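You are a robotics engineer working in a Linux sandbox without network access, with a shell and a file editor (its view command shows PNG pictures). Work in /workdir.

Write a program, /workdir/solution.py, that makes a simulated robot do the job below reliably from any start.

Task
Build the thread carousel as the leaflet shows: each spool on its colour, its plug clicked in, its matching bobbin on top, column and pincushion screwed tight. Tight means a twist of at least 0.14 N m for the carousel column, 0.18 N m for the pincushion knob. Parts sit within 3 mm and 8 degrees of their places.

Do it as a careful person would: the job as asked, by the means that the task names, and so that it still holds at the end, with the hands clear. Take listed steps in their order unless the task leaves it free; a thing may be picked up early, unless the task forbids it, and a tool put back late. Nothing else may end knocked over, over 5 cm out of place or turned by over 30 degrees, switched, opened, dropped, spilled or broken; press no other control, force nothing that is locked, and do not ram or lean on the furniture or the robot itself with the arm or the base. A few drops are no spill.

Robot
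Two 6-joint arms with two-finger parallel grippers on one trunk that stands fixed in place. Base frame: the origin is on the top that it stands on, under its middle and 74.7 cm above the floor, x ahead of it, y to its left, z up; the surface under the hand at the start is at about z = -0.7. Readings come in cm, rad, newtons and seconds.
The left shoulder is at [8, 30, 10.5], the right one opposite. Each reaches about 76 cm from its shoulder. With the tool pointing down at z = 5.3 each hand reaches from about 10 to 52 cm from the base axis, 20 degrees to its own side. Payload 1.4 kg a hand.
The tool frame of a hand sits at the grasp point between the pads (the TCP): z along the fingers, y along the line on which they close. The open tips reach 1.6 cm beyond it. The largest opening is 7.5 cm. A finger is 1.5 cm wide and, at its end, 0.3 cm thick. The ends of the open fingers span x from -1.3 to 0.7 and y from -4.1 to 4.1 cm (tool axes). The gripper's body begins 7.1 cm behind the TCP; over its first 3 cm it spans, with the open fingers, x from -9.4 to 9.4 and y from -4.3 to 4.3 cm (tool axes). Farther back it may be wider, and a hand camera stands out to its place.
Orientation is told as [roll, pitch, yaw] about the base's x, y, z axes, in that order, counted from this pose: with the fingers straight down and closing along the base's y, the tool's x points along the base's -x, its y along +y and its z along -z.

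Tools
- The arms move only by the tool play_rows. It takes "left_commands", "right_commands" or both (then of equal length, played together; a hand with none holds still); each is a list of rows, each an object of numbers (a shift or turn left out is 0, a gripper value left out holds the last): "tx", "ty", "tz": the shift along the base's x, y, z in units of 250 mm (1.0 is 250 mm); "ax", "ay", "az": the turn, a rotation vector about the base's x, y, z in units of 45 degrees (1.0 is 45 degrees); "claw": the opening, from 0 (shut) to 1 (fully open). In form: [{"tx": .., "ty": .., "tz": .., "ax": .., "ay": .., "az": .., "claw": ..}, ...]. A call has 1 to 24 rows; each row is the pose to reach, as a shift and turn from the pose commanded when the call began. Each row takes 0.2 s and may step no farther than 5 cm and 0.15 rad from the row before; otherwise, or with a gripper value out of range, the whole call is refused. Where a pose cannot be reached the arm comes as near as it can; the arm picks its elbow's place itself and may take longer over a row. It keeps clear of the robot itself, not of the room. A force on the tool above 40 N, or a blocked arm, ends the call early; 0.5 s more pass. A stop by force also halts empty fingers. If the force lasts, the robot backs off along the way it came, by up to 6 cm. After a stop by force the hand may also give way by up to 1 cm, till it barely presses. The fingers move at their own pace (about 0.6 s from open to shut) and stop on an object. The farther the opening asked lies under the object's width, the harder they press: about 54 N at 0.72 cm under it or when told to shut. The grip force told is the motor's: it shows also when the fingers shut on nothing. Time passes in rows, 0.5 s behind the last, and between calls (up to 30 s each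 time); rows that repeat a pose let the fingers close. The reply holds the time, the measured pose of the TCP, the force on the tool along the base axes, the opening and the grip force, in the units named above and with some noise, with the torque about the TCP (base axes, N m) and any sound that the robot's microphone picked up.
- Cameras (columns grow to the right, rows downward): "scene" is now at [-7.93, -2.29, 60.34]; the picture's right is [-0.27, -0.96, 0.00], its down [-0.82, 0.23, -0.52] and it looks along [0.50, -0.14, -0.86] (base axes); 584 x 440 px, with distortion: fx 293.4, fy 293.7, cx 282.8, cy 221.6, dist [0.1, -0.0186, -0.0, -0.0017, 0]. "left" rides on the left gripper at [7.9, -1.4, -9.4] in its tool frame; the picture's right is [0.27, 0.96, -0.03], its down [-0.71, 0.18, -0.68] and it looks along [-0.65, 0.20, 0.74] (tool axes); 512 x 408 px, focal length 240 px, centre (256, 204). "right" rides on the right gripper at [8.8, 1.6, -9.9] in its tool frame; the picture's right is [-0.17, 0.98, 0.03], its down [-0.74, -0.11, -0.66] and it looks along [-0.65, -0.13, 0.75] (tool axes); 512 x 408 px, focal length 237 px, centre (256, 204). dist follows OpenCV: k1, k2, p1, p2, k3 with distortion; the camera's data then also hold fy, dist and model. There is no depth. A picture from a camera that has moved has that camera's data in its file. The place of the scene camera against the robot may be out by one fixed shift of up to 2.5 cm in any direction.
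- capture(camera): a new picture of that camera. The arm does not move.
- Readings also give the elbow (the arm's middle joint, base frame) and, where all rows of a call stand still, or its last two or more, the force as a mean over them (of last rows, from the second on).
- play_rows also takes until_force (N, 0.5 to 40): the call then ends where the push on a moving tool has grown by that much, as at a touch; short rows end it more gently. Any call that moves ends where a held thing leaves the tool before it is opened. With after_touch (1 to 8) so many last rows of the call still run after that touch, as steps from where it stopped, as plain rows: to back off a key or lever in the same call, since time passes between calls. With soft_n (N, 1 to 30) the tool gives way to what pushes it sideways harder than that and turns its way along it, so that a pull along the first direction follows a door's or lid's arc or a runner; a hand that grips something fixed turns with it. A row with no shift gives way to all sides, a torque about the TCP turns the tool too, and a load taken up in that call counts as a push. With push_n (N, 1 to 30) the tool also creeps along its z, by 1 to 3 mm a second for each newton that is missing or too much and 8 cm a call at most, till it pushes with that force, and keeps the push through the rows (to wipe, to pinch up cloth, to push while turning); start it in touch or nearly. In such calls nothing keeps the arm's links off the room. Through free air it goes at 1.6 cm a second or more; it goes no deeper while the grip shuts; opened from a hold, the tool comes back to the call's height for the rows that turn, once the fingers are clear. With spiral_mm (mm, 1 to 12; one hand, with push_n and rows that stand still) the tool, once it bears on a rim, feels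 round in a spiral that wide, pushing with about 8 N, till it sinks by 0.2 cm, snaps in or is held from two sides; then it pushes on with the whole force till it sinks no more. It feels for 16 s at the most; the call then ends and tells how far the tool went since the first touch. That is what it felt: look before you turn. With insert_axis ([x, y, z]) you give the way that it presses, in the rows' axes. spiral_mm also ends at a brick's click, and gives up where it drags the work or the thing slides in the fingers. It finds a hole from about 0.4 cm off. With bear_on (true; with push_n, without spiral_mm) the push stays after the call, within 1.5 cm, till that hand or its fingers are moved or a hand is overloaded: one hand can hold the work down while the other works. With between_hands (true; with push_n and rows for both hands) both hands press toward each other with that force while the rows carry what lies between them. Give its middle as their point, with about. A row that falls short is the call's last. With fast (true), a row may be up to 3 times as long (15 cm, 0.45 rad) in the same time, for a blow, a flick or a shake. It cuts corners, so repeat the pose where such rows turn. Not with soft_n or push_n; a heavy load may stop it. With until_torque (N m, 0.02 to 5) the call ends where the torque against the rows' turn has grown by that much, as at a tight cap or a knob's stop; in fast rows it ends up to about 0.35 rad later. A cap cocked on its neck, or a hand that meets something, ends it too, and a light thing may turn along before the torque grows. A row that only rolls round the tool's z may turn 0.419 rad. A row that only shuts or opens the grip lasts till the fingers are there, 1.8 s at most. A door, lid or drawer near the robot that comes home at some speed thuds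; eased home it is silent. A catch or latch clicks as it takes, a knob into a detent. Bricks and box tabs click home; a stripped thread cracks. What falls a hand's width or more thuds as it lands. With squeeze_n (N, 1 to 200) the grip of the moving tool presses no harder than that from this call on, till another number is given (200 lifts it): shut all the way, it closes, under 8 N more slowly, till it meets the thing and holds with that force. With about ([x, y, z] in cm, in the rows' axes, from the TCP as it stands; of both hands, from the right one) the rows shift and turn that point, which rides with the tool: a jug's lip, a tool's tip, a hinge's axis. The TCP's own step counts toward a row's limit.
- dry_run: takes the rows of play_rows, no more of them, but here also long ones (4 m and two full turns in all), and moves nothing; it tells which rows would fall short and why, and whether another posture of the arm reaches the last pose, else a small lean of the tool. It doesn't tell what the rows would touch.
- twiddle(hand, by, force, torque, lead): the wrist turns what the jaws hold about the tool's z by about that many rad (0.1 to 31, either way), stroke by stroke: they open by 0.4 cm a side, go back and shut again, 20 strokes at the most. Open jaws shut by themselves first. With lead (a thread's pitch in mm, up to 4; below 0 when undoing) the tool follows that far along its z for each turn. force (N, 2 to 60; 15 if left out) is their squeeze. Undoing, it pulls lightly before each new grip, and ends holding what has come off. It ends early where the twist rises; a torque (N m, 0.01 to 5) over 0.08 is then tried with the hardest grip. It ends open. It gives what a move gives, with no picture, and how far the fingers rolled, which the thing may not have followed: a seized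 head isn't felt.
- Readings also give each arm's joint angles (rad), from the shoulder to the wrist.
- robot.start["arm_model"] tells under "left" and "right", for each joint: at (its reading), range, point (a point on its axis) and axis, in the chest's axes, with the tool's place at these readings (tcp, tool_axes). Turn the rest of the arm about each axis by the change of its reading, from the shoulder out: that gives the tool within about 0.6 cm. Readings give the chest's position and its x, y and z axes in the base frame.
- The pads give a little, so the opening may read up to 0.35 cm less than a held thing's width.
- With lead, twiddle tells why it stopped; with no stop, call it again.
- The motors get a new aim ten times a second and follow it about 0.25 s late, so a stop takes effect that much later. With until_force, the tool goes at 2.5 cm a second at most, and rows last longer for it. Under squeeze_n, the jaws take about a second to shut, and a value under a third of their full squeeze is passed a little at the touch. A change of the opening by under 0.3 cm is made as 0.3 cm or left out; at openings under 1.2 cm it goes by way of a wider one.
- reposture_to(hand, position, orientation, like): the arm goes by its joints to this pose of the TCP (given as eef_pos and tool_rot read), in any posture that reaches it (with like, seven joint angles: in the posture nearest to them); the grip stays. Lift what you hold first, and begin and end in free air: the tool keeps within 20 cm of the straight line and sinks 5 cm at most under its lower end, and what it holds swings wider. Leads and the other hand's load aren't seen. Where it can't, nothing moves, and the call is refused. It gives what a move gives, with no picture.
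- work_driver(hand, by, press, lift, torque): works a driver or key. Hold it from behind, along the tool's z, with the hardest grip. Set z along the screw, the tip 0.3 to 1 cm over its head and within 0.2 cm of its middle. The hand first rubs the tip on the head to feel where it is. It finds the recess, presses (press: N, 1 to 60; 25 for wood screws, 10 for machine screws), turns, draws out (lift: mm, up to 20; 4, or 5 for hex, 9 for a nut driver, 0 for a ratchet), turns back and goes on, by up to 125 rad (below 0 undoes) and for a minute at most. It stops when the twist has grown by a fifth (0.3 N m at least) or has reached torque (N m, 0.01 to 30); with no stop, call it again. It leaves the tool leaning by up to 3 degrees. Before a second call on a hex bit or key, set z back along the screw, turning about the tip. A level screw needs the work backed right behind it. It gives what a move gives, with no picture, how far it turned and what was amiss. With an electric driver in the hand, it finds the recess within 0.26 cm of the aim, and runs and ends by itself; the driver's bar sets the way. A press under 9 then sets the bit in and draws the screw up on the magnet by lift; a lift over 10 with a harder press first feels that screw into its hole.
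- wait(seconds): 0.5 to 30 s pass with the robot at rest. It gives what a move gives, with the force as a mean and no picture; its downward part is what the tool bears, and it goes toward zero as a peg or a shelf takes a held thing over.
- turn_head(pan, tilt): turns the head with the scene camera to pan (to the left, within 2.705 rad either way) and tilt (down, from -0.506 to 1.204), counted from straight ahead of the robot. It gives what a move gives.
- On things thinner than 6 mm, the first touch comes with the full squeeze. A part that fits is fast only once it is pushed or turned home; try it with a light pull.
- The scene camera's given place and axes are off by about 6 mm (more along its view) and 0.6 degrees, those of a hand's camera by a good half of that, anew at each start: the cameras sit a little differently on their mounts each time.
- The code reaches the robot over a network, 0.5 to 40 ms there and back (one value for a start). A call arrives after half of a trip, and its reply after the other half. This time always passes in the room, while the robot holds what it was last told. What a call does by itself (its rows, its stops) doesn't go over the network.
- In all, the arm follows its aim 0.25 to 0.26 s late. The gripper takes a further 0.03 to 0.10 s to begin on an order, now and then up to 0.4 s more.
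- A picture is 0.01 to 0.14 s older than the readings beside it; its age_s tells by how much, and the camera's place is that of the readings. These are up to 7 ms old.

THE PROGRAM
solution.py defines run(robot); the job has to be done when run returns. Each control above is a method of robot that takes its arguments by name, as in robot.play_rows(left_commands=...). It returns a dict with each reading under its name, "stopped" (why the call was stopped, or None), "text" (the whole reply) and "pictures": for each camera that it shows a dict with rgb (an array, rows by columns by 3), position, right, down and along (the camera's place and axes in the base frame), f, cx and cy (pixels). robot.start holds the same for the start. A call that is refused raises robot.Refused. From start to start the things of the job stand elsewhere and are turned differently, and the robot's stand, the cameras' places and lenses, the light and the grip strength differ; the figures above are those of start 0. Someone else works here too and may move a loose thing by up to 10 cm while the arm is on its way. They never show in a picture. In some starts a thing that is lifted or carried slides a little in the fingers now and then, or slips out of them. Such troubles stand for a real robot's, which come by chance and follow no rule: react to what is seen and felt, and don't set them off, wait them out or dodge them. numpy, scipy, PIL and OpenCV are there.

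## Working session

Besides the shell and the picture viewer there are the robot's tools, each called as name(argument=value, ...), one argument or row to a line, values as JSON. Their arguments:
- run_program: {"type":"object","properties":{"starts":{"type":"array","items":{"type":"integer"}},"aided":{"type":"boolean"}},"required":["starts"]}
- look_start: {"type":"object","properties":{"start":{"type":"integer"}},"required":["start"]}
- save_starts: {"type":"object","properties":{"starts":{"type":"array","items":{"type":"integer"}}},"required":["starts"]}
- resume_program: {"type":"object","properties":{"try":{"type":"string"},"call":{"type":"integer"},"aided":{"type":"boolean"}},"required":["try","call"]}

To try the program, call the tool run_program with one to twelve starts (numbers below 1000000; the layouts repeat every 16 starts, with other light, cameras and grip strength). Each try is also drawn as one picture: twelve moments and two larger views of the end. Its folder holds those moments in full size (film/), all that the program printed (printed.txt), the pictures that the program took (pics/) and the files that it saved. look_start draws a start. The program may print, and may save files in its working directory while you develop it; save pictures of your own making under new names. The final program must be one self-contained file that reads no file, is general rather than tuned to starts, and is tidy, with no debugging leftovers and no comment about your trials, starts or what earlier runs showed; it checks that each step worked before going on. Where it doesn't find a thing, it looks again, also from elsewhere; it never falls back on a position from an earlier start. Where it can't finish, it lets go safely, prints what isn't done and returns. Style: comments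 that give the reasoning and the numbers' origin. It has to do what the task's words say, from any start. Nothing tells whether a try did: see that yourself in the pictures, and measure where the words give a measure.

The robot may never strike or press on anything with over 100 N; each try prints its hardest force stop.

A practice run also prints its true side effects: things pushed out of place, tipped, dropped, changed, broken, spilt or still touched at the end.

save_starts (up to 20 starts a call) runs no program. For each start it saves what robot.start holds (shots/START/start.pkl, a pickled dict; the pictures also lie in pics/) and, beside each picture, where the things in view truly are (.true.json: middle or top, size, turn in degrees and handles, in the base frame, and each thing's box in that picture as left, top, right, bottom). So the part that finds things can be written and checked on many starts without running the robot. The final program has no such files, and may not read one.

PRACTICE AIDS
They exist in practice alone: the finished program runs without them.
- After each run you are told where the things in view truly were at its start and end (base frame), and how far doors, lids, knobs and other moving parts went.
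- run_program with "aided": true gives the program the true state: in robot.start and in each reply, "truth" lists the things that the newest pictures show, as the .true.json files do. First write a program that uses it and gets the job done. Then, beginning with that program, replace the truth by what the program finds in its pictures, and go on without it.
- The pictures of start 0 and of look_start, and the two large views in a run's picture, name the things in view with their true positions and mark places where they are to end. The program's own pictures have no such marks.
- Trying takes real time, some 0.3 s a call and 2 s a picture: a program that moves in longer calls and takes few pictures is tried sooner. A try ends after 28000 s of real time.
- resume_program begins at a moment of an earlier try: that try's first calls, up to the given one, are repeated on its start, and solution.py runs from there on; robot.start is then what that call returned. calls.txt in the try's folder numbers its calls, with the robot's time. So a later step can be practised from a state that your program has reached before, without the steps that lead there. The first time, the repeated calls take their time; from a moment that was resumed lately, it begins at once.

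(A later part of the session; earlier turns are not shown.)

run_program(
  starts=[77,83,89,90,91,92,93,94,95,98,99,104],
  aided=true,
)

```text
start 77: the program ran to its end; ended at 1520 s after 921 calls; force stops 0; side effects: none; picture: runs/035_start77/film.png
truly, at the start (base frame, cm): carousel base middle [39.1, -9.4, 1.5], turned -10.0 degrees; red silk spool middle [25.7, -0.7, 1.5], turned 77.0 degrees; red silk bobbin middle [37.7, 30.3, -0.1], turned 77.0 degrees; yellow silk spool middle [37.0, 8.7, 1.5], turned -128.0 degrees; yellow silk bobbin middle [19.7, 5.2, -0.1], turned -125.0 degrees; green silk spool middle [42.1, 24.0, 1.5], turned -129.0 degrees; green silk bobbin middle [42.7, 36.9, -0.1], turned -140.0 degrees; blue silk spool middle [19.8, 19.5, 1.5], turned 86.0 degrees; blue silk bobbin middle [30.1, 19.3, -0.1], turned 74.0 degrees; quilting thimble middle [14.5, 1.8, 0.4], turned 67.0 degrees; bobbin plug middle [46.0, -27.1, 0.1], turned -53.0 degrees; bobbin plug middle [44.8, -31.6, 0.1], turned -42.0 degrees; bobbin plug middle [14.3, -6.6, 0.1], turned -73.0 degrees; bobbin plug middle [13.0, -28.9, 0.1], turned -137.0 degrees; carousel column middle [13.6, -13.5, 0.8], turned -7.0 degrees; pincushion knob middle [17.6, -22.2, 1.7], turned -2.0 degrees
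truly, at the end (base frame, cm): carousel base middle [39.1, -9.4, 1.5], turned -10.0 degrees; red silk spool middle [44.1, -12.0, 3.5], turned 28.0 degrees; red silk bobbin middle [44.1, -12.0, 7.4], turned 32.0 degrees; yellow silk spool middle [43.2, -5.5, 3.5], turned 154.0 degrees; yellow silk bobbin middle [43.2, -5.4, 7.4], turned -170.0 degrees; green silk spool middle [36.7, -4.4, 3.5], turned -174.0 degrees; green silk bobbin middle [36.7, -4.4, 7.4], turned 145.0 degrees; blue silk spool middle [33.6, -10.2, 3.5], turned 159.0 degrees; blue silk bobbin middle [33.6, -10.3, 7.4], turned 89.0 degrees; quilting thimble middle [38.2, -14.9, 2.4], turned -68.0 degrees; brass dish middle [39.1, -9.4, 10.8], turned 139.0 degrees; bobbin plug middle [43.2, -5.5, 6.3], turned 63.0 degrees; bobbin plug middle [44.1, -12.0, 6.2], turned -72.0 degrees; bobbin plug middle [36.7, -4.4, 6.2], turned 71.0 degrees; bobbin plug middle [33.6, -10.2, 6.2], turned 157.0 degrees; carousel column middle [39.1, -9.4, 6.4], turned -55.0 degrees
Setback: the column slipped out of the fingers.
The carousel is built.
real 1994 in calls 1747 cpu 121 calls 921

start 83: the program ran to its end; ended at 1586 s after 929 calls; force stops 0; side effects: none; picture: runs/035_start83/film.png
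truly, at the start (base frame, cm): carousel base middle [34.8, 1.0, 1.9], turned -100.0 degrees; red silk spool middle [40.1, 13.0, 2.0], turned 145.0 degrees; red silk bobbin middle [39.7, 28.0, 0.3], turned -157.0 degrees; yellow silk spool middle [35.7, 33.9, 2.0], turned -101.0 degrees; yellow silk bobbin middle [57.4, 24.1, 0.3], turned 153.0 degrees; green silk spool middle [33.1, 15.3, 2.0], turned 161.0 degrees; green silk bobbin middle [45.6, 21.7, 0.3], turned -158.0 degrees; blue silk spool middle [30.2, 36.2, 2.0], turned 152.0 degrees; blue silk bobbin middle [26.3, 18.0, 0.3], turned 136.0 degrees; quilting thimble middle [22.0, -5.2, 0.8], turned -128.0 degrees; brass dish middle [42.7, -35.7, 0.4], turned 148.0 degrees; bobbin plug middle [47.0, -27.7, 0.6], turned -53.0 degrees; bobbin plug middle [23.3, 13.0, 0.6], turned 109.0 degrees; bobbin plug middle [45.9, -8.8, 0.6], turned -148.0 degrees; bobbin plug middle [10.9, -19.6, 0.6], turned -148.0 degrees; carousel column middle [19.7, -15.2, 1.3], turned -88.0 degrees
truly, at the end (base frame, cm): carousel base middle [34.8, 1.1, 1.9], turned -101.0 degrees; red silk spool middle [32.1, -3.8, 4.0], turned 88.0 degrees; red silk bobbin middle [32.1, -3.8, 7.8], turned 172.0 degrees; yellow silk spool middle [38.7, -3.0, 4.0], turned -115.0 degrees; yellow silk bobbin middle [38.7, -3.0, 7.8], turned 108.0 degrees; green silk spool middle [39.9, 3.6, 4.0], turned 160.0 degrees; green silk bobbin middle [39.9, 3.6, 7.8], turned 141.0 degrees; blue silk spool middle [34.1, 6.6, 4.0], turned 45.0 degrees; blue silk bobbin middle [34.2, 6.6, 7.8], turned 60.0 degrees; quilting thimble middle [29.4, 2.1, 2.8], turned -69.0 degrees; brass dish middle [34.8, 1.1, 11.2], turned -153.0 degrees; bobbin plug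 middle [32.1, -3.8, 6.7], turned 149.0 degrees; bobbin plug middle [39.9, 3.6, 6.7], turned 56.0 degrees; bobbin plug middle [38.7, -3.0, 6.7], turned -125.0 degrees; bobbin plug middle [34.1, 6.6, 6.7], turned 73.0 degrees; carousel column middle [34.8, 1.1, 6.9], turned 155.0 degrees
Setback: the right arm stopped: row 4 (row 4: the arm would meet the robot's body; short by 0.5 cm and 0.035 rad).
Setback: the right arm stopped: row 4 (row 4: the arm would meet the robot's body; short by 0.3 cm and 0.035 rad).
Setback: the right arm stopped: row 4 (row 4: the arm would meet the robot's body; short by 0.6 cm and 0.052 rad).
Setback: the fingers missed the plug.
Setback: the plug has been moved.
The carousel is built.
real 1922 in calls 1589 cpu 195 calls 929

start 89: the program ran to its end; ended at 1554 s after 929 calls; force stops 0; side effects: none; picture: runs/035_start89/film.png
truly, at the start (base frame, cm): carousel base middle [41.8, 6.7, 1.5], turned -172.0 degrees; red silk spool middle [18.3, 25.0, 1.6], turned -35.0 degrees; red silk bobbin middle [41.8, 26.1, -0.1], turned 135.0 degrees; yellow silk spool middle [23.2, 0.7, 1.6], turned 162.0 degrees; yellow silk bobbin middle [35.6, 51.7, -0.1], turned 137.0 degrees; green silk spool middle [38.5, 22.7, 1.6], turned -90.0 degrees; green silk bobbin middle [27.3, 31.3, -0.1], turned 157.0 degrees; blue silk spool middle [54.5, 26.9, 1.6], turned 93.0 degrees; blue silk bobbin middle [37.0, 43.8, -0.1], turned 108.0 degrees; quilting thimble middle [31.2, -6.7, 0.4], turned -135.0 degrees; brass dish middle [49.6, -27.0, 0.0], turned -127.0 degrees; bobbin plug middle [22.5, 15.7, 0.2], turned -174.0 degrees; bobbin plug middle [52.1, 11.7, 0.2], turned 112.0 degrees; bobbin plug middle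 [19.2, 6.1, 0.2], turned 71.0 degrees; bobbin plug middle [26.6, -26.0, 0.2], turned -71.0 degrees; carousel column middle [18.2, -20.3, 0.9], turned 145.0 degrees
truly, at the end (base frame, cm): carousel base middle [41.8, 6.7, 1.5], turned -172.0 degrees; red silk spool middle [36.3, 7.7, 3.6], turned 176.0 degrees; red silk bobbin middle [36.3, 7.7, 7.4], turned 75.0 degrees; yellow silk spool middle [39.2, 1.8, 3.6], turned 160.0 degrees; yellow silk bobbin middle [39.2, 1.8, 7.4], turned 62.0 degrees; green silk spool middle [45.6, 2.7, 3.6], turned -135.0 degrees; green silk bobbin middle [45.7, 2.7, 7.4], turned 111.0 degrees; blue silk spool middle [46.8, 9.2, 3.6], turned 138.0 degrees; blue silk bobbin middle [46.9, 9.2, 7.4], turned 18.0 degrees; quilting thimble middle [41.0, 12.3, 2.4], turned -149.0 degrees; brass dish middle [41.8, 6.8, 10.8], turned -97.0 degrees; bobbin plug middle [45.6, 2.7, 6.3], turned -85.0 degrees; bobbin plug middle [36.3, 7.7, 6.3], turned -139.0 degrees; bobbin plug middle [39.2, 1.8, 6.3], turned -165.0 degrees; bobbin plug middle [46.8, 9.2, 6.3], turned 100.0 degrees; carousel column middle [41.8, 6.7, 6.5], turned -68.0 degrees
Setback: the left arm stopped: row 2 (row 2: the arm would meet the robot's body; short by 1.0 cm and 0.017 rad).
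Setback: the left arm stopped: row 2 (row 2: the arm would meet the robot's body; short by 1.1 cm and 0.017 rad).
The carousel is built.
real 1967 in calls 1751 cpu 105 calls 929

start 90: the program ran to its end; ended at 1316 s after 818 calls; force stops 0; side effects: none; picture: runs/035_start90/film.png
truly, at the start (base frame, cm): carousel base middle [18.8, -1.0, 1.8], turned 0.0 degrees; red silk spool middle [45.0, 28.1, 1.9], turned 163.0 degrees; red silk bobbin middle [39.6, 22.2, 0.2], turned -151.0 degrees; yellow silk spool middle [37.4, 29.6, 1.9], turned -110.0 degrees; yellow silk bobbin middle [50.5, 22.7, 0.2], turned 177.0 degrees; green silk spool middle [32.5, 42.1, 1.9], turned -120.0 degrees; green silk bobbin middle [38.8, 10.2, 0.2], turned 156.0 degrees; blue silk spool middle [22.9, -28.1, 1.9], turned 105.0 degrees; blue silk bobbin middle [44.2, 13.3, 0.2], turned 154.0 degrees; quilting thimble middle [55.7, -32.1, 0.7], turned 64.0 degrees; brass dish middle [40.9, -31.8, 0.3], turned -36.0 degrees; bobbin plug middle [50.5, -11.0, 0.5], turned -45.0 degrees; bobbin plug middle [32.7, -9.6, 0.5], turned 122.0 degrees; bobbin plug middle [15.4, -20.8, 0.5], turned -151.0 degrees; bobbin plug middle [19.5, -35.2, 0.5], turned -139.0 degrees; carousel column middle [38.0, -1.6, 1.2], turned 163.0 degrees
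truly, at the end (base frame, cm): carousel base middle [18.8, -1.0, 1.8], turned 0.0 degrees; red silk spool middle [24.2, -2.8, 3.9], turned 178.0 degrees; red silk bobbin middle [24.2, -2.8, 7.7], turned -151.0 degrees; yellow silk spool middle [22.2, 3.4, 3.9], turned 149.0 degrees; yellow silk bobbin middle [22.2, 3.4, 7.7], turned 147.0 degrees; green silk spool middle [15.5, 3.5, 3.9], turned 166.0 degrees; green silk bobbin middle [15.5, 3.5, 7.7], turned 157.0 degrees; blue silk spool middle [13.5, -2.8, 3.9], turned 145.0 degrees; blue silk bobbin middle [13.5, -2.8, 7.7], turned 109.0 degrees; quilting thimble middle [18.9, -6.6, 2.7], turned 154.0 degrees; brass dish middle [18.8, -1.1, 11.1], turned 24.0 degrees; bobbin plug middle [22.2, 3.4, 6.6], turned 67.0 degrees; bobbin plug middle [15.5, 3.5, 6.6], turned 61.0 degrees; bobbin plug middle [13.5, -2.8, 6.6], turned -48.0 degrees; carousel column middle [18.8, -1.0, 6.8], turned 46.0 degrees; pincushion knob middle [18.8, -1.0, 13.3], turned -136.0 degrees
The carousel is built.
real 1629 in calls 1398 cpu 102 calls 818

start 91: the program ran to its end; ended at 1769 s after 1042 calls; force stops 0; side effects: none; picture: runs/035_start91/film.png
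truly, at the start (base frame, cm): carousel base middle [24.0, -8.5, 1.6], turned -108.0 degrees; red silk spool middle [8.5, 7.9, 1.6], turned -86.0 degrees; red silk bobbin middle [39.6, 24.2, 0.0], turned 66.0 degrees; yellow silk spool middle [40.3, -1.2, 1.6], turned 82.0 degrees; yellow silk bobbin middle [30.1, 14.9, 0.0], turned -64.0 degrees; green silk spool middle [43.6, -12.6, 1.6], turned 73.0 degrees; green silk bobbin middle [41.5, 8.8, 0.0], turned 117.0 degrees; blue silk spool middle [67.8, -34.1, 1.6], turned 2.0 degrees; blue silk bobbin middle [21.5, 6.3, 0.0], turned -9.0 degrees; quilting thimble middle [29.0, -30.6, 0.5], turned -12.0 degrees; brass dish middle [49.8, -38.4, 0.1], turned -98.0 degrees; bobbin plug middle [26.2, -52.7, 0.2], turned 177.0 degrees; bobbin plug middle [39.4, -25.7, 0.2], turned 46.0 degrees; bobbin plug middle [17.5, -27.5, 0.2], turned 157.0 degrees; bobbin plug middle [46.7, -46.2, 0.2], turned 85.0 degrees; carousel column middle [48.4, -32.1, 0.9], turned -148.0 degrees
truly, at the end (base frame, cm): carousel base middle [24.0, -8.6, 1.6], turned -108.0 degrees; red silk spool middle [20.8, -13.1, 3.6], turned -117.0 degrees; red silk bobbin middle [20.8, -13.1, 7.5], turned -24.0 degrees; yellow silk spool middle [27.3, -13.0, 3.6], turned 158.0 degrees; yellow silk bobbin middle [27.4, -13.0, 7.5], turned -49.0 degrees; green silk spool middle [29.4, -6.9, 3.6], turned 45.0 degrees; green silk bobbin middle [29.3, -6.9, 7.5], turned 87.0 degrees; blue silk spool middle [24.0, -2.9, 3.6], turned 171.0 degrees; blue silk bobbin middle [24.0, -3.0, 7.5], turned -1.0 degrees; quilting thimble middle [18.6, -6.8, 2.5], turned -131.0 degrees; brass dish middle [24.1, -8.5, 10.9], turned 22.0 degrees; bobbin plug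 middle [24.0, -2.9, 6.3], turned 137.0 degrees; bobbin plug middle [29.4, -6.9, 6.3], turned 44.0 degrees; bobbin plug middle [20.8, -13.1, 6.3], turned -77.0 degrees; bobbin plug middle [27.3, -13.0, 6.3], turned -57.0 degrees; carousel column middle [24.0, -8.6, 6.5], turned -44.0 degrees
Setback: the blue spool is not where it was.
Setback: the blue spool has been moved.
Setback: the right arm stopped: row 3 (row 3: the arm would meet the robot's body; short by 0.9 cm and 0.035 rad).
Setback: the plug has gone down beside its post.
Setback: the blue spool does not show in its place.
Setback: the blue spool is not on its post.
The carousel is built.
real 2071 in calls 1702 cpu 233 calls 1042

start 92: the program ran to its end; ended at 1652 s after 961 calls; force stops 0; side effects: none; picture: runs/035_start92/film.png
truly, at the start (base frame, cm): carousel base middle [34.0, -1.1, 1.7], turned -91.0 degrees; red silk spool middle [37.2, 19.1, 1.7], turned 21.0 degrees; red silk bobbin middle [48.7, -8.7, 0.1], turned -8.0 degrees; yellow silk bobbin middle [45.2, 18.5, 0.1], turned 103.0 degrees; green silk spool middle [41.5, 38.3, 1.7], turned -155.0 degrees; green silk bobbin middle [27.4, 29.2, 0.1], turned 51.0 degrees; blue silk spool middle [58.4, -35.1, 1.7], turned -91.0 degrees; blue silk bobbin middle [33.4, 14.1, 0.1], turned 80.0 degrees; quilting thimble middle [15.5, -15.5, 0.5], turned -91.0 degrees; brass dish middle [14.5, -0.1, 0.2], turned -103.0 degrees; bobbin plug middle [44.8, -29.4, 0.3], turned -164.0 degrees; bobbin plug middle [49.8, -18.2, 0.3], turned 45.0 degrees; bobbin plug middle [30.3, -16.0, 0.3], turned -53.0 degrees; bobbin plug middle [23.8, -21.8, 0.3], turned -119.0 degrees; carousel column middle [26.5, -31.6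, 1.0], turned -162.0 degrees; pincushion knob middle [26.9, 19.4, 1.9], turned 27.0 degrees
truly, at the end (base frame, cm): carousel base middle [34.0, -1.1, 1.7], turned -91.0 degrees; red silk spool middle [32.3, -6.4, 3.7], turned -46.0 degrees; red silk bobbin middle [32.3, -6.4, 7.6], turned 23.0 degrees; yellow silk spool middle [38.6, -4.5, 3.7], turned -69.0 degrees; yellow silk bobbin middle [38.6, -4.5, 7.6], turned 118.0 degrees; green silk spool middle [38.7, 2.1, 3.7], turned -177.0 degrees; green silk bobbin middle [38.7, 2.1, 7.6], turned -25.0 degrees; blue silk spool middle [32.4, 4.2, 3.7], turned -179.0 degrees; blue silk bobbin middle [32.5, 4.2, 7.6], turned 20.0 degrees; quilting thimble middle [28.5, -1.1, 2.5], turned -16.0 degrees; brass dish middle [34.0, -1.2, 11.0], turned -133.0 degrees; bobbin plug middle [32.4, 4.2, 6.4], turned 178.0 degrees; bobbin plug middle [32.3, -6.4, 6.4], turned -178.0 degrees; bobbin plug middle [38.7, 2.1, 6.4], turned 78.0 degrees; bobbin plug middle [38.6, -4.5, 6.4], turned -79.0 degrees; carousel column middle [34.0, -1.1, 6.6], turned 143.0 degrees
Setback: the green spool is not where it was.
The carousel is built.
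real 2017 in calls 1799 cpu 110 calls 961

start 93: the program ran to its end; ended at 1618 s after 941 calls; force stops 0; side effects: none; picture: runs/035_start93/film.png
truly, at the start (base frame, cm): carousel base middle [39.1, -9.4, 1.5], turned -10.0 degrees; red silk spool middle [25.7, -0.7, 1.5], turned 77.0 degrees; red silk bobbin middle [37.7, 30.3, -0.1], turned 77.0 degrees; yellow silk spool middle [37.0, 8.7, 1.5], turned -128.0 degrees; yellow silk bobbin middle [19.7, 5.2, -0.1], turned -125.0 degrees; green silk spool middle [42.1, 24.0, 1.5], turned -129.0 degrees; green silk bobbin middle [42.7, 36.9, -0.1], turned -140.0 degrees; blue silk spool middle [19.8, 19.5, 1.5], turned 86.0 degrees; blue silk bobbin middle [30.1, 19.3, -0.1], turned 74.0 degrees; quilting thimble middle [14.5, 1.8, 0.4], turned 67.0 degrees; bobbin plug middle [46.0, -27.1, 0.1], turned -53.0 degrees; bobbin plug middle [44.8, -31.6, 0.1], turned -42.0 degrees; bobbin plug middle [14.3, -6.6, 0.1], turned -73.0 degrees; bobbin plug middle [13.0, -28.9, 0.1], turned -137.0 degrees; carousel column middle [13.6, -13.5, 0.8], turned -7.0 degrees; pincushion knob middle [17.6, -22.2, 1.7], turned -2.0 degrees
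truly, at the end (base frame, cm): carousel base middle [39.1, -9.4, 1.5], turned -10.0 degrees; red silk spool middle [44.0, -12.0, 3.5], turned 31.0 degrees; red silk bobbin middle [44.0, -12.0, 7.4], turned -56.0 degrees; yellow silk spool middle [43.1, -5.5, 3.5], turned 82.0 degrees; yellow silk bobbin middle [43.2, -5.5, 7.4], turned -170.0 degrees; green silk spool middle [36.7, -4.4, 3.5], turned -172.0 degrees; green silk bobbin middle [36.7, -4.4, 7.4], turned 145.0 degrees; blue silk spool middle [33.5, -10.2, 3.5], turned 69.0 degrees; blue silk bobbin middle [33.5, -10.2, 7.4], turned 29.0 degrees; quilting thimble middle [38.1, -14.9, 2.4], turned -70.0 degrees; brass dish middle [39.1, -9.3, 10.8], turned 138.0 degrees; bobbin plug middle [43.1, -5.5, 6.2], turned 67.0 degrees; bobbin plug middle [44.0, -12.0, 6.2], turned -67.0 degrees; bobbin plug middle [36.7, -4.4, 6.2], turned 157.0 degrees; bobbin plug middle [33.5, -10.2, 6.2], turned 121.0 degrees; carousel column middle [39.1, -9.4, 6.4], turned -67.0 degrees
Setback: the knob is not where it was.
The carousel is built.
real 1981 in calls 1720 cpu 123 calls 941

start 94: the program ran to its end; ended at 1487 s after 886 calls; force stops 0; side effects: none; picture: runs/035_start94/film.png
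truly, at the start (base frame, cm): carousel base middle [38.4, 1.5, 1.3], turned -115.0 degrees; red silk spool middle [25.7, 10.1, 1.4], turned -177.0 degrees; red silk bobbin middle [44.8, 28.3, -0.3], turned 132.0 degrees; yellow silk spool middle [41.2, 20.0, 1.4], turned 153.0 degrees; yellow silk bobbin middle [34.1, 13.2, -0.3], turned -3.0 degrees; green silk spool middle [57.4, 29.3, 1.4], turned 1.0 degrees; green silk bobbin middle [50.0, -4.0, -0.3], turned 94.0 degrees; blue silk spool middle [52.0, 8.6, 1.4], turned 12.0 degrees; blue silk bobbin middle [46.2, 11.9, -0.3], turned -83.0 degrees; quilting thimble middle [20.2, 5.2, 0.2], turned 18.0 degrees; brass dish middle [52.1, -32.8, -0.2], turned -26.0 degrees; bobbin plug middle [17.8, -20.1, 0.0], turned -73.0 degrees; bobbin plug middle [27.4, -16.9, 0.0], turned -61.0 degrees; bobbin plug middle [23.1, -30.4, 0.0], turned -126.0 degrees; bobbin plug middle [12.9, 2.6, 0.0], turned 100.0 degrees; carousel column middle [40.3, -31.2, 0.7], turned 109.0 degrees
truly, at the end (base frame, cm): carousel base middle [38.4, 1.5, 1.3], turned -115.0 degrees; red silk spool middle [34.7, -2.6, 3.4], turned 170.0 degrees; red silk bobbin middle [34.7, -2.6, 7.2], turned 116.0 degrees; yellow silk spool middle [41.2, -3.4, 3.4], turned 125.0 degrees; yellow silk bobbin middle [41.2, -3.4, 7.2], turned 12.0 degrees; green silk spool middle [43.9, 2.5, 3.4], turned -43.0 degrees; green silk bobbin middle [43.8, 2.5, 7.2], turned 109.0 degrees; blue silk spool middle [39.2, 7.0, 3.4], turned -45.0 degrees; blue silk bobbin middle [39.2, 7.0, 7.2], turned -113.0 degrees; quilting thimble middle [33.4, 3.9, 2.2], turned 48.0 degrees; brass dish middle [38.4, 1.6, 10.6], turned -25.0 degrees; bobbin plug middle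 [34.7, -2.6, 6.1], turned 150.0 degrees; bobbin plug middle [43.9, 2.5, 6.1], turned 86.0 degrees; bobbin plug middle [39.2, 7.0, 6.1], turned 59.0 degrees; bobbin plug middle [41.2, -3.4, 6.1], turned -77.0 degrees; carousel column middle [38.4, 1.5, 6.3], turned -70.0 degrees
The carousel is built.
real 1930 in calls 1713 cpu 103 calls 886

start 95: the program ran to its end; ended at 362 s after 231 calls; force stops 0; side effects: none; picture: runs/035_start95/film.png
truly, at the start (base frame, cm): carousel base middle [27.7, 15.6, 2.0], turned 153.0 degrees; red silk spool middle [8.9, -3.3, 2.0], turned 102.0 degrees; red silk bobbin middle [44.1, 9.4, 0.4], turned 173.0 degrees; yellow silk spool middle [42.3, 33.7, 2.0], turned -61.0 degrees; yellow silk bobbin middle [46.0, 24.0, 0.4], turned -139.0 degrees; green silk spool middle [41.0, 48.2, 2.0], turned -32.0 degrees; green silk bobbin middle [54.3, 13.4, 0.4], turned -169.0 degrees; blue silk spool middle [47.8, 16.2, 2.0], turned 81.0 degrees; blue silk bobbin middle [61.1, 34.6, 0.4], turned 110.0 degrees; quilting thimble middle [36.7, 3.1, 0.9], turned 143.0 degrees; brass dish middle [45.3, -14.1, 0.5], turned -146.0 degrees; bobbin plug middle [32.0, -3.0, 0.6], turned -15.0 degrees; bobbin plug middle [44.8, -34.7, 0.6], turned -159.0 degrees; bobbin plug middle [48.8, -29.9, 0.6], turned -115.0 degrees; bobbin plug middle [24.2, -4.3, 0.6], turned 116.0 degrees; carousel column middle [23.9, -28.5, 1.3], turned -27.0 degrees
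truly, at the end (base frame, cm): carousel base middle [27.7, 15.6, 2.0], turned 153.0 degrees; red silk spool middle [8.9, -3.3, 2.0], turned 102.0 degrees; red silk bobbin middle [44.1, 9.4, 0.4], turned 173.0 degrees; yellow silk spool middle [42.3, 33.7, 2.0], turned -61.0 degrees; yellow silk bobbin middle [46.0, 24.0, 0.4], turned -139.0 degrees; green silk bobbin middle [54.3, 13.4, 0.4], turned -169.0 degrees; blue silk spool middle [47.8, 16.2, 2.0], turned 81.0 degrees; blue silk bobbin middle [61.1, 34.6, 0.4], turned 110.0 degrees; quilting thimble middle [36.7, 3.1, 0.9], turned 143.0 degrees; brass dish middle [45.3, -14.1, 0.5], turned -146.0 degrees; bobbin plug middle [32.0, -3.0, 0.6], turned -15.0 degrees; bobbin plug middle [44.8, -34.7, 0.6], turned -159.0 degrees; bobbin plug middle [48.8, -29.9, 0.6], turned -115.0 degrees; bobbin plug middle [24.2, -4.3, 0.6], turned 116.0 degrees; carousel column middle [8.8, 7.3, 1.3], turned 50.0 degrees; pincushion knob middle [34.3, 32.0, 2.2], turned -127.0 degrees
Setback: the column has been moved.
Setback: the left arm is in its own way at the column.
Setback: the left arm is in its own way at the column.
Setback: the left arm is in its own way at the column.
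Setback: the column has been moved.
Setback: the column has been moved.
Setback: the left arm is in its own way at the column.
Stopped: the left arm is in its own way at the column.
Not done: column, red spool, yellow spool, green spool, blue spool, red plug, yellow plug, green plug, blue plug, red bobbin, yellow bobbin, green bobbin, blue bobbin, thimble, dish, knob.
real 396 in calls 199 cpu 102 calls 231

start 98: the program ran to its end; ended at 1340 s after 832 calls; force stops 0; side effects: none; picture: runs/035_start98/film.png
truly, at the start (base frame, cm): carousel base middle [42.2, 18.3, 1.8], turned -107.0 degrees; red silk spool middle [24.4, 29.1, 1.8], turned 133.0 degrees; red silk bobbin middle [44.7, 40.4, 0.2], turned -110.0 degrees; yellow silk spool middle [43.5, -22.1, 1.8], turned 33.0 degrees; yellow silk bobbin middle [16.1, 27.4, 0.2], turned 119.0 degrees; green silk spool middle [31.3, 56.1, 1.8], turned -55.0 degrees; green silk bobbin middle [17.8, 21.3, 0.2], turned 47.0 degrees; blue silk spool middle [38.7, 43.7, 1.8], turned -31.0 degrees; blue silk bobbin middle [37.3, 39.1, 0.2], turned 7.0 degrees; quilting thimble middle [28.9, 22.4, 0.7], turned -126.0 degrees; brass dish middle [47.2, 1.1, 0.3], turned -147.0 degrees; bobbin plug middle [15.3, -4.7, 0.4], turned 157.0 degrees; bobbin plug middle [25.5, -1.2, 0.4], turned -129.0 degrees; bobbin plug middle [52.8, -9.0, 0.4], turned -56.0 degrees; bobbin plug middle [29.7, -4.1, 0.4], turned -175.0 degrees; carousel column middle [15.8, 12.2, 1.1], turned -54.0 degrees
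truly, at the end (base frame, cm): carousel base middle [42.2, 18.3, 1.8], turned -108.0 degrees; red silk spool middle [38.9, 13.7, 3.8], turned 15.0 degrees; red silk bobbin middle [38.9, 13.7, 7.7], turned -141.0 degrees; yellow silk spool middle [45.5, 13.7, 3.8], turned 121.0 degrees; yellow silk bobbin middle [45.5, 13.7, 7.7], turned -47.0 degrees; green silk spool middle [47.4, 20.0, 3.8], turned -55.0 degrees; blue silk spool middle [42.2, 23.9, 3.8], turned -152.0 degrees; blue silk bobbin middle [42.3, 23.9, 7.7], turned -9.0 degrees; quilting thimble middle [36.9, 20.0, 2.7], turned -157.0 degrees; brass dish middle [42.2, 18.3, 11.1], turned -132.0 degrees; bobbin plug middle [42.2, 23.9, 6.5], turned 127.0 degrees; bobbin plug middle [45.5, 13.7, 6.5], turned -131.0 degrees; carousel column middle [42.2, 18.3, 6.7], turned -115.0 degrees; pincushion knob middle [42.2, 18.3, 13.2], turned 96.0 degrees; plug block middle [38.2, -5.2, 0.6], turned -69.0 degrees; leaflet middle [67.8, 18.5, 12.8], turned -90.0 degrees
The carousel is built.
real 1722 in calls 1502 cpu 104 calls 832

start 99: the program ran to its end; ended at 1813 s after 1051 calls; force stops 0; side effects: none; picture: runs/035_start99/film.png
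truly, at the start (base frame, cm): carousel base middle [34.8, 1.0, 1.9], turned -100.0 degrees; red silk spool middle [40.1, 13.0, 2.0], turned 145.0 degrees; red silk bobbin middle [39.7, 28.0, 0.3], turned -157.0 degrees; yellow silk spool middle [35.7, 33.9, 2.0], turned -101.0 degrees; yellow silk bobbin middle [57.4, 24.1, 0.3], turned 153.0 degrees; green silk spool middle [33.1, 15.3, 2.0], turned 161.0 degrees; green silk bobbin middle [45.6, 21.7, 0.3], turned -158.0 degrees; blue silk spool middle [30.2, 36.2, 2.0], turned 152.0 degrees; blue silk bobbin middle [26.3, 18.0, 0.3], turned 136.0 degrees; quilting thimble middle [22.0, -5.2, 0.8], turned -128.0 degrees; brass dish middle [42.7, -35.7, 0.4], turned 148.0 degrees; bobbin plug middle [47.0, -27.7, 0.6], turned -53.0 degrees; bobbin plug middle [23.3, 13.0, 0.6], turned 109.0 degrees; bobbin plug middle [45.9, -8.8, 0.6], turned -148.0 degrees; bobbin plug middle [10.9, -19.6, 0.6], turned -148.0 degrees; carousel column middle [19.7, -15.2, 1.3], turned -88.0 degrees
truly, at the end (base frame, cm): carousel base middle [34.8, 1.1, 1.9], turned -101.0 degrees; red silk spool middle [32.1, -3.8, 4.0], turned 82.0 degrees; red silk bobbin middle [32.1, -3.7, 7.8], turned 171.0 degrees; yellow silk spool middle [38.5, -3.0, 4.0], turned -115.0 degrees; yellow silk bobbin middle [38.6, -3.0, 7.8], turned 106.0 degrees; green silk spool middle [39.9, 3.4, 4.0], turned 165.0 degrees; blue silk spool middle [34.2, 6.6, 4.0], turned 47.0 degrees; blue silk bobbin middle [34.2, 6.6, 7.8], turned 104.0 degrees; quilting thimble middle [29.4, 2.2, 2.8], turned 171.0 degrees; brass dish middle [34.8, 1.1, 11.2], turned -154.0 degrees; bobbin plug middle [32.1, -3.8, 6.7], turned 144.0 degrees; bobbin plug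 middle [38.5, -3.0, 6.7], turned -91.0 degrees; bobbin plug middle [39.9, 3.4, 6.7], turned 61.0 degrees; bobbin plug middle [34.2, 6.6, 6.7], turned 89.0 degrees; carousel column middle [34.8, 1.1, 6.9], turned 153.0 degrees; pincushion knob middle [34.8, 1.1, 13.4], turned -100.0 degrees
Setback: the right arm stopped: row 3 (row 3: the arm would meet the robot's body; short by 0.7 cm and 0.035 rad).
Setback: the plug is not where it was.
Setback: the right arm stopped: row 3 (row 3: the arm would meet the robot's body; short by 0.5 cm and 0.017 rad).
Setback: the plug is not where it was.
Setback: the right arm stopped: row 3 (row 3: the arm would meet the robot's body; short by 0.9 cm and 0.035 rad).
Setback: the right arm stopped: row 2 (row 2: the arm would meet the robot's body; short by 0.3 cm and 0.017 rad).
Setback: the right arm stopped: row 4 (row 4: the arm would meet the robot's body; short by 0.7 cm and 0.07 rad).
The carousel is built.
real 2241 in calls 1874 cpu 235 calls 1051

start 104: the program ran to its end; ended at 1705 s after 992 calls; force stops 0; side effects: none; picture: runs/035_start104/film.png
truly, at the start (base frame, cm): carousel base middle [40.1, -13.5, 2.0], turned -70.0 degrees; red silk spool middle [35.3, 7.0, 2.1], turned -26.0 degrees; red silk bobbin middle [45.8, 13.6, 0.4], turned -114.0 degrees; yellow silk spool middle [33.6, 13.4, 2.1], turned 74.0 degrees; yellow silk bobbin middle [34.4, -3.0, 0.4], turned -26.0 degrees; green silk spool middle [46.7, 7.5, 2.1], turned 86.0 degrees; green silk bobbin middle [35.4, 27.4, 0.4], turned 116.0 degrees; blue silk spool middle [20.6, 21.1, 2.1], turned 180.0 degrees; blue silk bobbin middle [14.4, 8.2, 0.4], turned 114.0 degrees; quilting thimble middle [23.3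, -19.4, 0.9], turned -60.0 degrees; brass dish middle [39.1, -43.5, 0.5], turned 108.0 degrees; bobbin plug middle [34.6, -29.1, 0.7], turned -144.0 degrees; bobbin plug middle [59.5, -36.2, 0.7], turned 26.0 degrees; bobbin plug middle [27.9, -25.5, 0.7], turned -66.0 degrees; bobbin plug middle [19.7, -27.8, 0.7], turned 138.0 degrees; carousel column middle [55.1, -25.6, 1.4], turned 40.0 degrees
truly, at the end (base frame, cm): carousel base middle [40.1, -13.5, 2.0], turned -70.0 degrees; red silk spool middle [40.3, -19.1, 4.1], turned -14.0 degrees; red silk bobbin middle [40.4, -19.1, 7.9], turned -100.0 degrees; yellow silk spool middle [45.5, -15.0, 4.1], turned 10.0 degrees; yellow silk bobbin middle [45.5, -14.9, 7.9], turned 33.0 degrees; green silk spool middle [43.2, -8.9, 4.1], turned 16.0 degrees; green silk bobbin middle [43.1, -8.9, 7.9], turned 85.0 degrees; blue silk spool middle [36.7, -9.0, 4.1], turned -137.0 degrees; blue silk bobbin middle [36.7, -9.0, 7.9], turned 69.0 degrees; quilting thimble middle [34.9, -15.3, 2.9], turned -120.0 degrees; brass dish middle [40.1, -13.4, 11.3], turned 139.0 degrees; bobbin plug middle [45.5, -15.0, 6.8], turned -109.0 degrees; bobbin plug middle [40.3, -19.1, 6.8], turned -112.0 degrees; bobbin plug middle [36.7, -9.0, 6.8], turned 159.0 degrees; bobbin plug middle [43.2, -8.9, 6.8], turned 107.0 degrees; carousel column middle [40.1, -13.5, 7.0], turned 127.0 degrees
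Setback: the yellow spool has been moved.
Setback: the yellow spool has been moved.
Setback: the yellow plug sits 6 mm too high.
The carousel is built.
real 2134 in calls 1906 cpu 112 calls 992
```

```bash
cd /workdir && dev/s 035_start95 && W=200 dev/n 035_start95 'settle|dry_run' | head -70
```

```text
== 035_start95
67 follow plug .16 [.52 -.34 .] 126.36 True 
72 REVIEW column [-5.02 .03 -.] 
77 follow plug .20 [-.66 -1.5 .] 9.2 True 
106 follow plug .19 [-.31 -1. .] 136.85 True 
125 follow plug .14 [-.7 .53 .] 95.52 True 
136 REVIEW column [5.03 -.02 .] 
142 SEEK plug 13 .65 [34.88 5.68 .85] [.56 -.82 -.1] [6.12 37.71 .85] 
155 SEEK plug 2 .81 [27.5 2.59 .85] [.28 .95 -.1] None 
162 SEEK thimble 1 .46 [-. 32.98 .85] [-.99 .09 -.14] None 
176 SLID column .43 .86 [-.08 . -.15] [-.04 3.96 -.22] 2.37 
188 REVIEW column [-5.03 -. -.02] 
188 REVIEW red spool [-5. -.18 .] 
188 REVIEW plug [2.36 3.09 .] 
188 SETBACK the column has been moved 
192 SETBACK the left arm is in its own way at the column 
196 SETBACK the left arm is in its own way at the column 
196 plan column 4.36 left .80 1.31 80.0 .0 [18.37 3.62 1.55] 
200 SETBACK the left arm is in its own way at the column 
200 plan column 5.04 right 1.52 .66 -90.0 .0 [20.24 -2.08 1.55] 
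209 REVIEW column [5. -.01 -.] 
209 SETBACK the column has been moved 
218 REVIEW column [-5.05 -.03 .] 
218 SETBACK the column has been moved 
218 plan column 4.75 left 1.16 1.69 80.0 .0 [17.43 6.47 1.55] 
222 SETBACK the left arm is in its own way at the column 
222 plan column 5.07 left 1.36 .69 80.0 .0 [17.43 6.47 1.55] 
226 SETBACK the left arm is in its own way at the column 
[67 95s] follow plug .166 [.52 -.34 .] 126.36 True
[72 103s] REVIEW column [-5.02 .03 -.]
[77 113s] follow plug .206 [-.66 -1.5 .] 9.2 True
[106 165s] follow plug .193 [-.31 -1. .] 136.855 True
[125 192s] follow plug .145 [-.7 .53 .] 95.526 True
[136 209s] REVIEW column [5.03 -.02 .]
[142 218s] follow plug .833 [-.03 .08 -.] 1.18 True
[142 218s] SEEK plug 13 .652 [34.88 5.68 .85] [.56 -.82 -.1] [6.12 37.71 .85]
[155 242s] follow plug .871 [-.03 .03 -.] .56 True
[155 242s] SEEK plug 2 .819 [27.5 2.59 .85] [.28 .95 -.1] None
[162 257s] SEEK thimble 1 .469 [-. 32.98 .85] [-.99 .09 -.14] None
[162 257s] CHECKPOINT 162 column
[162 257s] plan column 2.947 right .437 .424 -100.0 .0 [9.86 10.3 1.55]
[166 264s] follow column .868 [-.03 . -.] .209 True
[169 268s] follow column .896 [-. -.02 .] .006 True
[171 271s] at grasp [.03 -.01 -.08]
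[172 272s] gap 2.4 54.1
[176 277s] SLID column .433 .865 [-.08 . -.15] [-.04 3.96 -.22] 2.37
[180 285s] plan column 1.844 left .828 1.016 60.0 .0 None
[188 294s] REVIEW column [-5.03 -. -.02]
[188 294s] REVIEW red spool [-5. -.18 .]
[188 294s] REVIEW plug [2.36 3.09 .]
[188 294s] SETBACK the column has been moved
[188 294s] CHECKPOINT 188 column
[188 294s] plan column 2.903 left .48 .439 90.0 .0 [18.37 3.62 1.55]
[191 303s] follow column .772 [.04 .03 .] .066 True
[192 303s] SETBACK the left arm is in its own way at the column
[192 303s] CHECKPOINT 192 column
[192 303s] plan column 3.413 left .885 .505 80.0 .0 [17.43 6.47 1.55]
[195 309s] follow column .806 [-. -.01 .] .05 True
[196 309s] SETBACK the left arm is in its own way at the column
[196 309s] CHECKPOINT 196 column
[196 309s] plan column 4.365 left .802 1.31 80.0 .0 [18.37 3.62 1.55]
[199 315s] follow column .817 [. -. .] .102 True
[200 315s] SETBACK the left arm is in its own way at the column
[200 315s] CHECKPOINT 200 column
[200 315s] plan column 5.048 right 1.525 .664 -90.0 .0 [20.24 -2.08 1.55]
[209 328s] REVIEW column [5. -.01 -.]
[209 328s] SETBACK the column has been moved
[213 332s] CHECKPOINT 213 column
[213 332s] plan column 3.725 left 1.294 2.432 60.0 .0 None
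[218 344s] REVIEW column [-5.05 -.03 .]
[218 344s] SETBACK the column has been moved
[218 344s] CHECKPOINT 218 column
[218 344s] plan column 4.759 left 1.16 1.695 80.0 .0 [17.43 6.47 1.55]
[221 350s] follow column .801 [.04 .04 .] .082 True
[222 350s] SETBACK the left arm is in its own way at the column
[222 350s] CHECKPOINT 222 column
[222 350s] plan column 5.078 left 1.365 .694 80.0 .0 [17.43 6.47 1.55]
[225 357s] follow column .802 [. . .] .041 True
[226 357s] SETBACK the left arm is in its own way at the column
```

View /workdir/runs/035_start95/film.png

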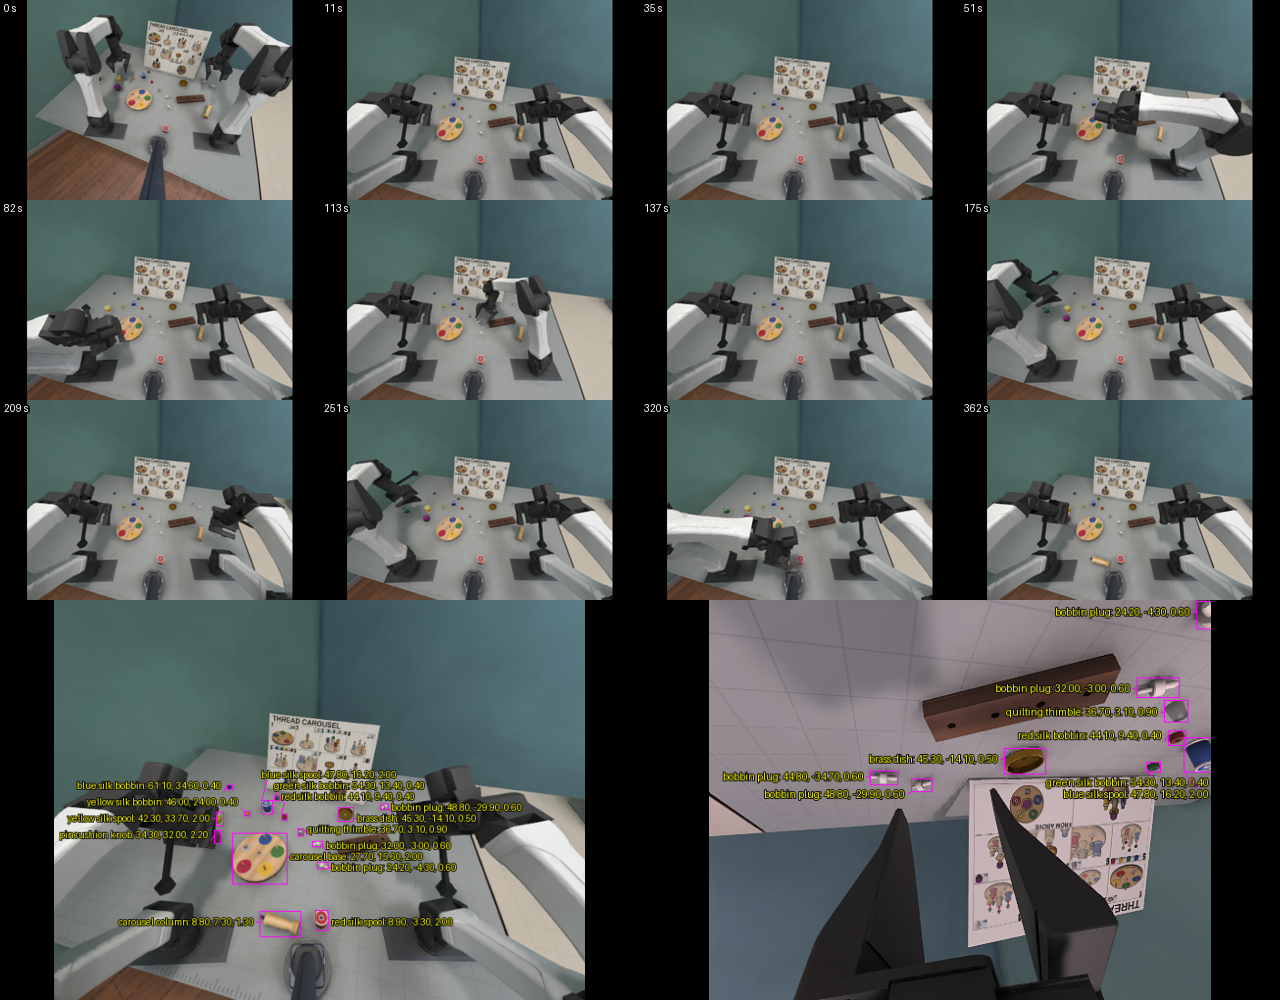

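```bash
cd /workdir && cat dev/lib.py && ls runs | tr '\n' ' ' | sed 's/_start/:/g' && du -sh runs && df -h . | tail -1
```

```text
import glob,pickle,json,time,sys,os
for _f in sorted(glob.glob('/workdir/src/*.py')): exec(compile(open(_f).read(),_f,'exec'))
np.set_printoptions(precision=2,suppress=True,linewidth=200)
def rpy(a): return Rotation.from_euler('xyz', a).as_matrix() @ DOWN
def crop(v,P,half,items=(),size=240,label='',g=.75):
    u,w=v.project(np.array(P,float)); h=half/v.grain(np.array(P,float)); k=-size/2/h; M=np.array([[k,0,size/2-k*u],[0,k,size/2-k*w]])
    im=cv2.warpAffine(v.rgb[...,::-1],M,(size,size),flags=cv2.INTER_CUBIC); im=(255*(im/255.)**g).astype(np.uint8)
    for it in items:
        for q in v.trace(it[0],it[1])[1]:
            x,y=np.round(M@np.r_[q,1]).astype(int)
            if 0<=x<size and 0<=y<size: im[y,x]=it[2] if len(it)>2 else (0,0,255)
    cv2.putText(im,str(label),(3,12),0,.42,(0,255,255),1); return im
def sheet(ims,c=8,o='/workdir/tmp/m.png'):
    ims=list(ims); c=min(c,len(ims))
    while len(ims)%c: ims.append(ims[0]*0)
    cv2.imwrite(o,np.vstack([np.hstack(ims[i:i+c]) for i in range(0,len(ims),c)]))
def last(k=-1): return sorted(glob.glob('/workdir/runs/*'),key=lambda s:int(os.path.basename(s).split('_')[0]))[k]
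def load(run):
    f=open((run if os.path.isdir(str(run)) else glob.glob(f'/workdir/runs/{int(run):03d}_*')[0])+'/log.pkl','rb'); start=pickle.load(f); calls=[]
    while True:
        try: calls.append(pickle.load(f))
        except Exception: return start,calls
class Fake:
    """kinematic stand-in: moves as told, returns the start pictures"""
    class Refused(Exception): pass
    def __init__(s,n):
        s.start=pickle.load(open(f'/workdir/shots/{n}/start.pkl','rb')); s.state={k:v for k,v in s.start.items() if k!='pictures'}; s.state['stopped']=None
    def capture(s,camera): return {'pictures':{camera:s.start['pictures'][camera]}}
    def turn_head(s,**k): return s.state
    def dry_run(s,**k): return {}
    def play_rows(s,**k):
        for side in ('left','right'):
            if side+'_commands' in k:
                r=k[side+'_commands'][-1]; s.state['clock']+=.5+.2*len(k[side+'_commands'])
                s.state[side+'_eef_pos']=np.array(s.state[side+'_eef_pos'])+25*np.array([r['tx'],r['ty'],r['tz']])
                R=turn(np.array([r['ax'],r['ay'],r['az']])*45*DEG)@rpy(s.state[side+'_tool_rot'])
                s.state[side+'_tool_rot']=Rotation.from_matrix(R@DOWN).as_euler('xyz')
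        return s.state
class End(BaseException): pass
class Replay:
    class Refused(Exception): pass
    def __init__(s,run,upto=None): s.start,s.calls=load(run); s.n=0; s.upto=upto or len(s.calls); s.truth=s.start.get('truth')
    def __getattr__(s,name):
        def call(**kw):
            if s.n>=s.upto: raise End('end')
            n,k,r=s.calls[s.n]
            if n!=name: raise End(f'diverged at {s.n}: {n} vs {name}')
            s.n+=1
            if isinstance(r,str): raise s.Refused(r)
            if r.get('truth'): s.truth=r['truth']
            return r
        return call
def shots(run):
    """(index, camera, picture, state, truth) of each capture"""
    start,calls=load(run); st=dict(start); out=[]
    for i,(n,k,r) in enumerate(calls):
        if isinstance(r,str) or n=='dry_run': continue
        if n=='capture': out.append((i+1,k['camera'],r['pictures'][k['camera']],dict(st),r.get('truth')))
        else: st.update(r)
    return start,out
def note(*a): print(*a)
def surveyed(run):
    """rig and views as after set_up, from a survey run's out.pkl, and the truth in the mat frame (roughly)"""
    V,P,A=pickle.load(open(run+'/out.pkl','rb')); rp=Replay(run); r=Rig(rp); r.stand=Pose(*P[0])@Pose((-6*('009_' in run),0,0)); r.leaflet=Pose(*P[1])
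    for a,x in zip(r.arms,A): a.mount=Pose(x[0],x[1]); a.offsets=x[2]; a.camera=Pose(x[3],x[4])
    lf=r.stand@r.leaflet; r.find_stand(); r.leaflet=r.stand.inv@lf
    views=[]
    for side,pic,p,R,sight in V:
        v=View(pic); v.pose=Pose(p,R); v.sight=sight; v.arm=r.arms[side=='right']; v.anchored=True; v.posture=v.arm.postures([v.pose@v.arm.camera.inv])[0]; views.append(v)
    T={}
    for t in rp.start['truth']+[t for n,k,x in rp.calls if n=='capture' for t in x['truth']]: T[(t['name'],*np.round(np.array(t['centre'])/1.5))]=t
    return r,views,list(T.values())
def with_rec():
    import __main__; exec(open('/workdir/dev/rec.py').read(), vars(__main__))
def aims(run, aim0=None):
    """per play_rows: side, aim pose, reply"""
    start,calls=load(run); aim=aim0 or {s:Pose(start[s+'_eef_pos'],rpy(start[s+'_tool_rot'])) for s in ('left','right')}; out=[]
    for i,(n,k,r) in enumerate(calls):
        if n!='play_rows' or isinstance(r,str): continue
        for s in aim:
            if s+'_commands' in k:
                w=k[s+'_commands'][-1]
                aim[s]=Pose(aim[s].p+25*np.array([w['tx'],w['ty'],w['tz']]),turn(np.array([w['ax'],w['ay'],w['az']])*45*DEG)@aim[s].R)
                if r['stopped']: aim[s]=Pose(r[s+'_eef_pos'],rpy(r[s+'_tool_rot']))
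                out.append((i+1,s,aim[s],r))
    return out
def layout(n):
    """a rig in its own base frame with the bench filled from the saved truth"""
    rig=Rig(Fake(n)); T={}
    for f in glob.glob(f'/workdir/shots/{n}/**/*.true.json',recursive=True):
        J=json.load(open(f)); J=J if isinstance(J,list) else J['things']
        for t in J: T[(t['name'],*t['centre'])]=t
    T=list(T.values()); lf=[t for t in T if t['name']=='leaflet']
    yaw=(lf[0]['yaw']+90)*DEG if lf else 0
    rig.stand=Pose(0*EZ,turn(-yaw*EZ))
    for a in rig.arms: a.mount=rig.stand
    c=np.array(lf[0]['centre'] if lf else (80,0,0.))*[1,1,0]
    rig.leaflet=Pose(c-7.4*heading(np.array(yaw))+.45*EZ,turn(yaw*EZ)@turn(30*DEG*EY)); rng=np.random.default_rng(n)
    for t in T:
        for th in rig.bench.things:
            if th.pose is None and t['name'].endswith(th.kind) and (th.kind not in('spool','bobbin') or th.paint in t['name']):
                p=th.resting(next(iter(th.tilts)),1)[0]; y={'base':t['yaw']-90,'block':t['yaw']}.get(th.kind,rng.uniform(0,360))
                th.pose=rig.stand@p.turned(y*DEG*EZ,p.p).shifted(np.array(t['centre'])*[1,1,0]); break
    return rig

def seen(run, only=None):
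    """{n: view} of a run, each with .rig as it was then, and .truth"""
    d=run if os.path.isdir(str(run)) else glob.glob(f'/workdir/runs/{int(run):03d}_*')[0]
    G=dict(globals()); src=open('/workdir/dev/rec.py').read(); exec('RIG=[None]\n'+src[src.index('def _pp'):],G)
    st,calls=load(d); f=open(d+'/views.pkl','rb'); out={}
    class R: start={}
    while True:
        try: n,side,pose,anch,q,D=pickle.load(f)
        except EOFError: return out
        if only and n not in only: continue
        r=calls[n-1][2]; v=View(r['pictures'][side]); v.rig=G['restore'](R,D); v.arm=v.rig.arms[side=='right']; v.pose,v.anchored,v.posture,v.truth,v.n=Pose(*pose),anch,q,r.get('truth'),n
        v.arm.screen(v); out[n]=v

def align(rig,T):
    """true base frame -> mat frame, from the painted things"""
    P=[(np.array(x['centre']),t.pose.p) for t in rig.bench.things if t.pose and t.kind in('spool','bobbin','dish','base') for x in T if x['name'].endswith(t.kind) and (t.kind not in('spool','bobbin') or t.paint in x['name'])]
    a,b=map(np.array,zip(*P)); mk=lambda x:rig.stand.turned(x[2]*EZ,0*EZ).shifted([x[0],x[1],0])
    return mk(least_squares(lambda x:(mk(x)(a)-b)[:,:2].ravel(),np.zeros(3),loss='cauchy',f_scale=.3).x)

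def ck(run, n):
    """the rig of a checkpoint, on a kinematic stand-in"""
    d=run if os.path.isdir(str(run)) else '/workdir/runs/'+run
    G=dict(globals()); src=open('/workdir/dev/rec.py').read(); exec('RIG=[None]\n'+src[src.index('def _pp'):],G)
    D=pickle.load(open(f'{d}/ck{n:04d}.pkl','rb')); fk=Fake(0); fk.state={**D['state'],'stopped':None}; fk.start={**fk.start,**D['state']}
    rig=G['restore'](fk,D); slots=leaflet_steps(rig.extra[0])
    for s,(k,dn) in zip(slots,rig.extra[1]): s.thing,s.done=k and rig.bench.things[k],dn
    return rig,slots

def resurvey(run):
    """rig and views as after set_up, rebuilt from a whole try's log with the present code (cached)"""
    d=run if os.path.isdir(run) else '/workdir/runs/'+run; st,S=shots(d); f=open(d+'/views.pkl','rb'); rough=[]
    first=int(open(d+'/notes.txt').read().split('CHECKPOINT ')[1].split()[0])
    V=[v for v in seen(d,range(min(first,70)+1)).values() if not v.arm.records]; rig=V[-1].rig; rp=Replay(d,1); r0=Rig(rp)
    for a,b in zip(rig.arms,r0.arms): a.home=b.home
    for v in V: v.arm=rig.arms[v.arm.side=='right']
    rig.survey=lambda:V; rig.find_leaflet=lambda:None
    for a in rig.arms: a.travel=lambda *x:None
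    views=rig.set_up(); T={}
    for t in [t for v in V for t in v.truth or []]: T[(t['name'],*np.round(np.array(t['centre'])/1.5))]=t
    for v,o in zip(views,V): v.n=o.n
    return rig,views,list(T.values())
002:1 003:10 005:10 006:10 007:107 007:96 008:103 008:112 009:128 009:130 009:131 009:136 009:139 009:141 010:10 011:10 012:10 013:10 014:10 015:10 016:10 017:10 018:10 019:10 020:10 021:10 022:10 023:145 023:148 023:149 023:150 023:151 023:153 023:156 023:158 023:159 024:1 025:1 026:19 026:24 026:29 027:18 027:24 027:29 028:20 028:21 028:22 028:23 028:45 029:22 029:23 030:20 030:22 031:64 031:65 031:72 031:73 031:74 031:75 031:76 031:77 031:78 031:79 032:77 033:45 033:75 033:77 033:80 033:81 033:82 033:83 033:84 033:85 033:86 033:87 033:88 034:77 035:104 035:77 035:83 035:89 035:90 035:91 035:92 035:93 035:94 035:95 035:98 035:99 9.0G	runs
/dev/vda        252G   11G   71G  13% /
```

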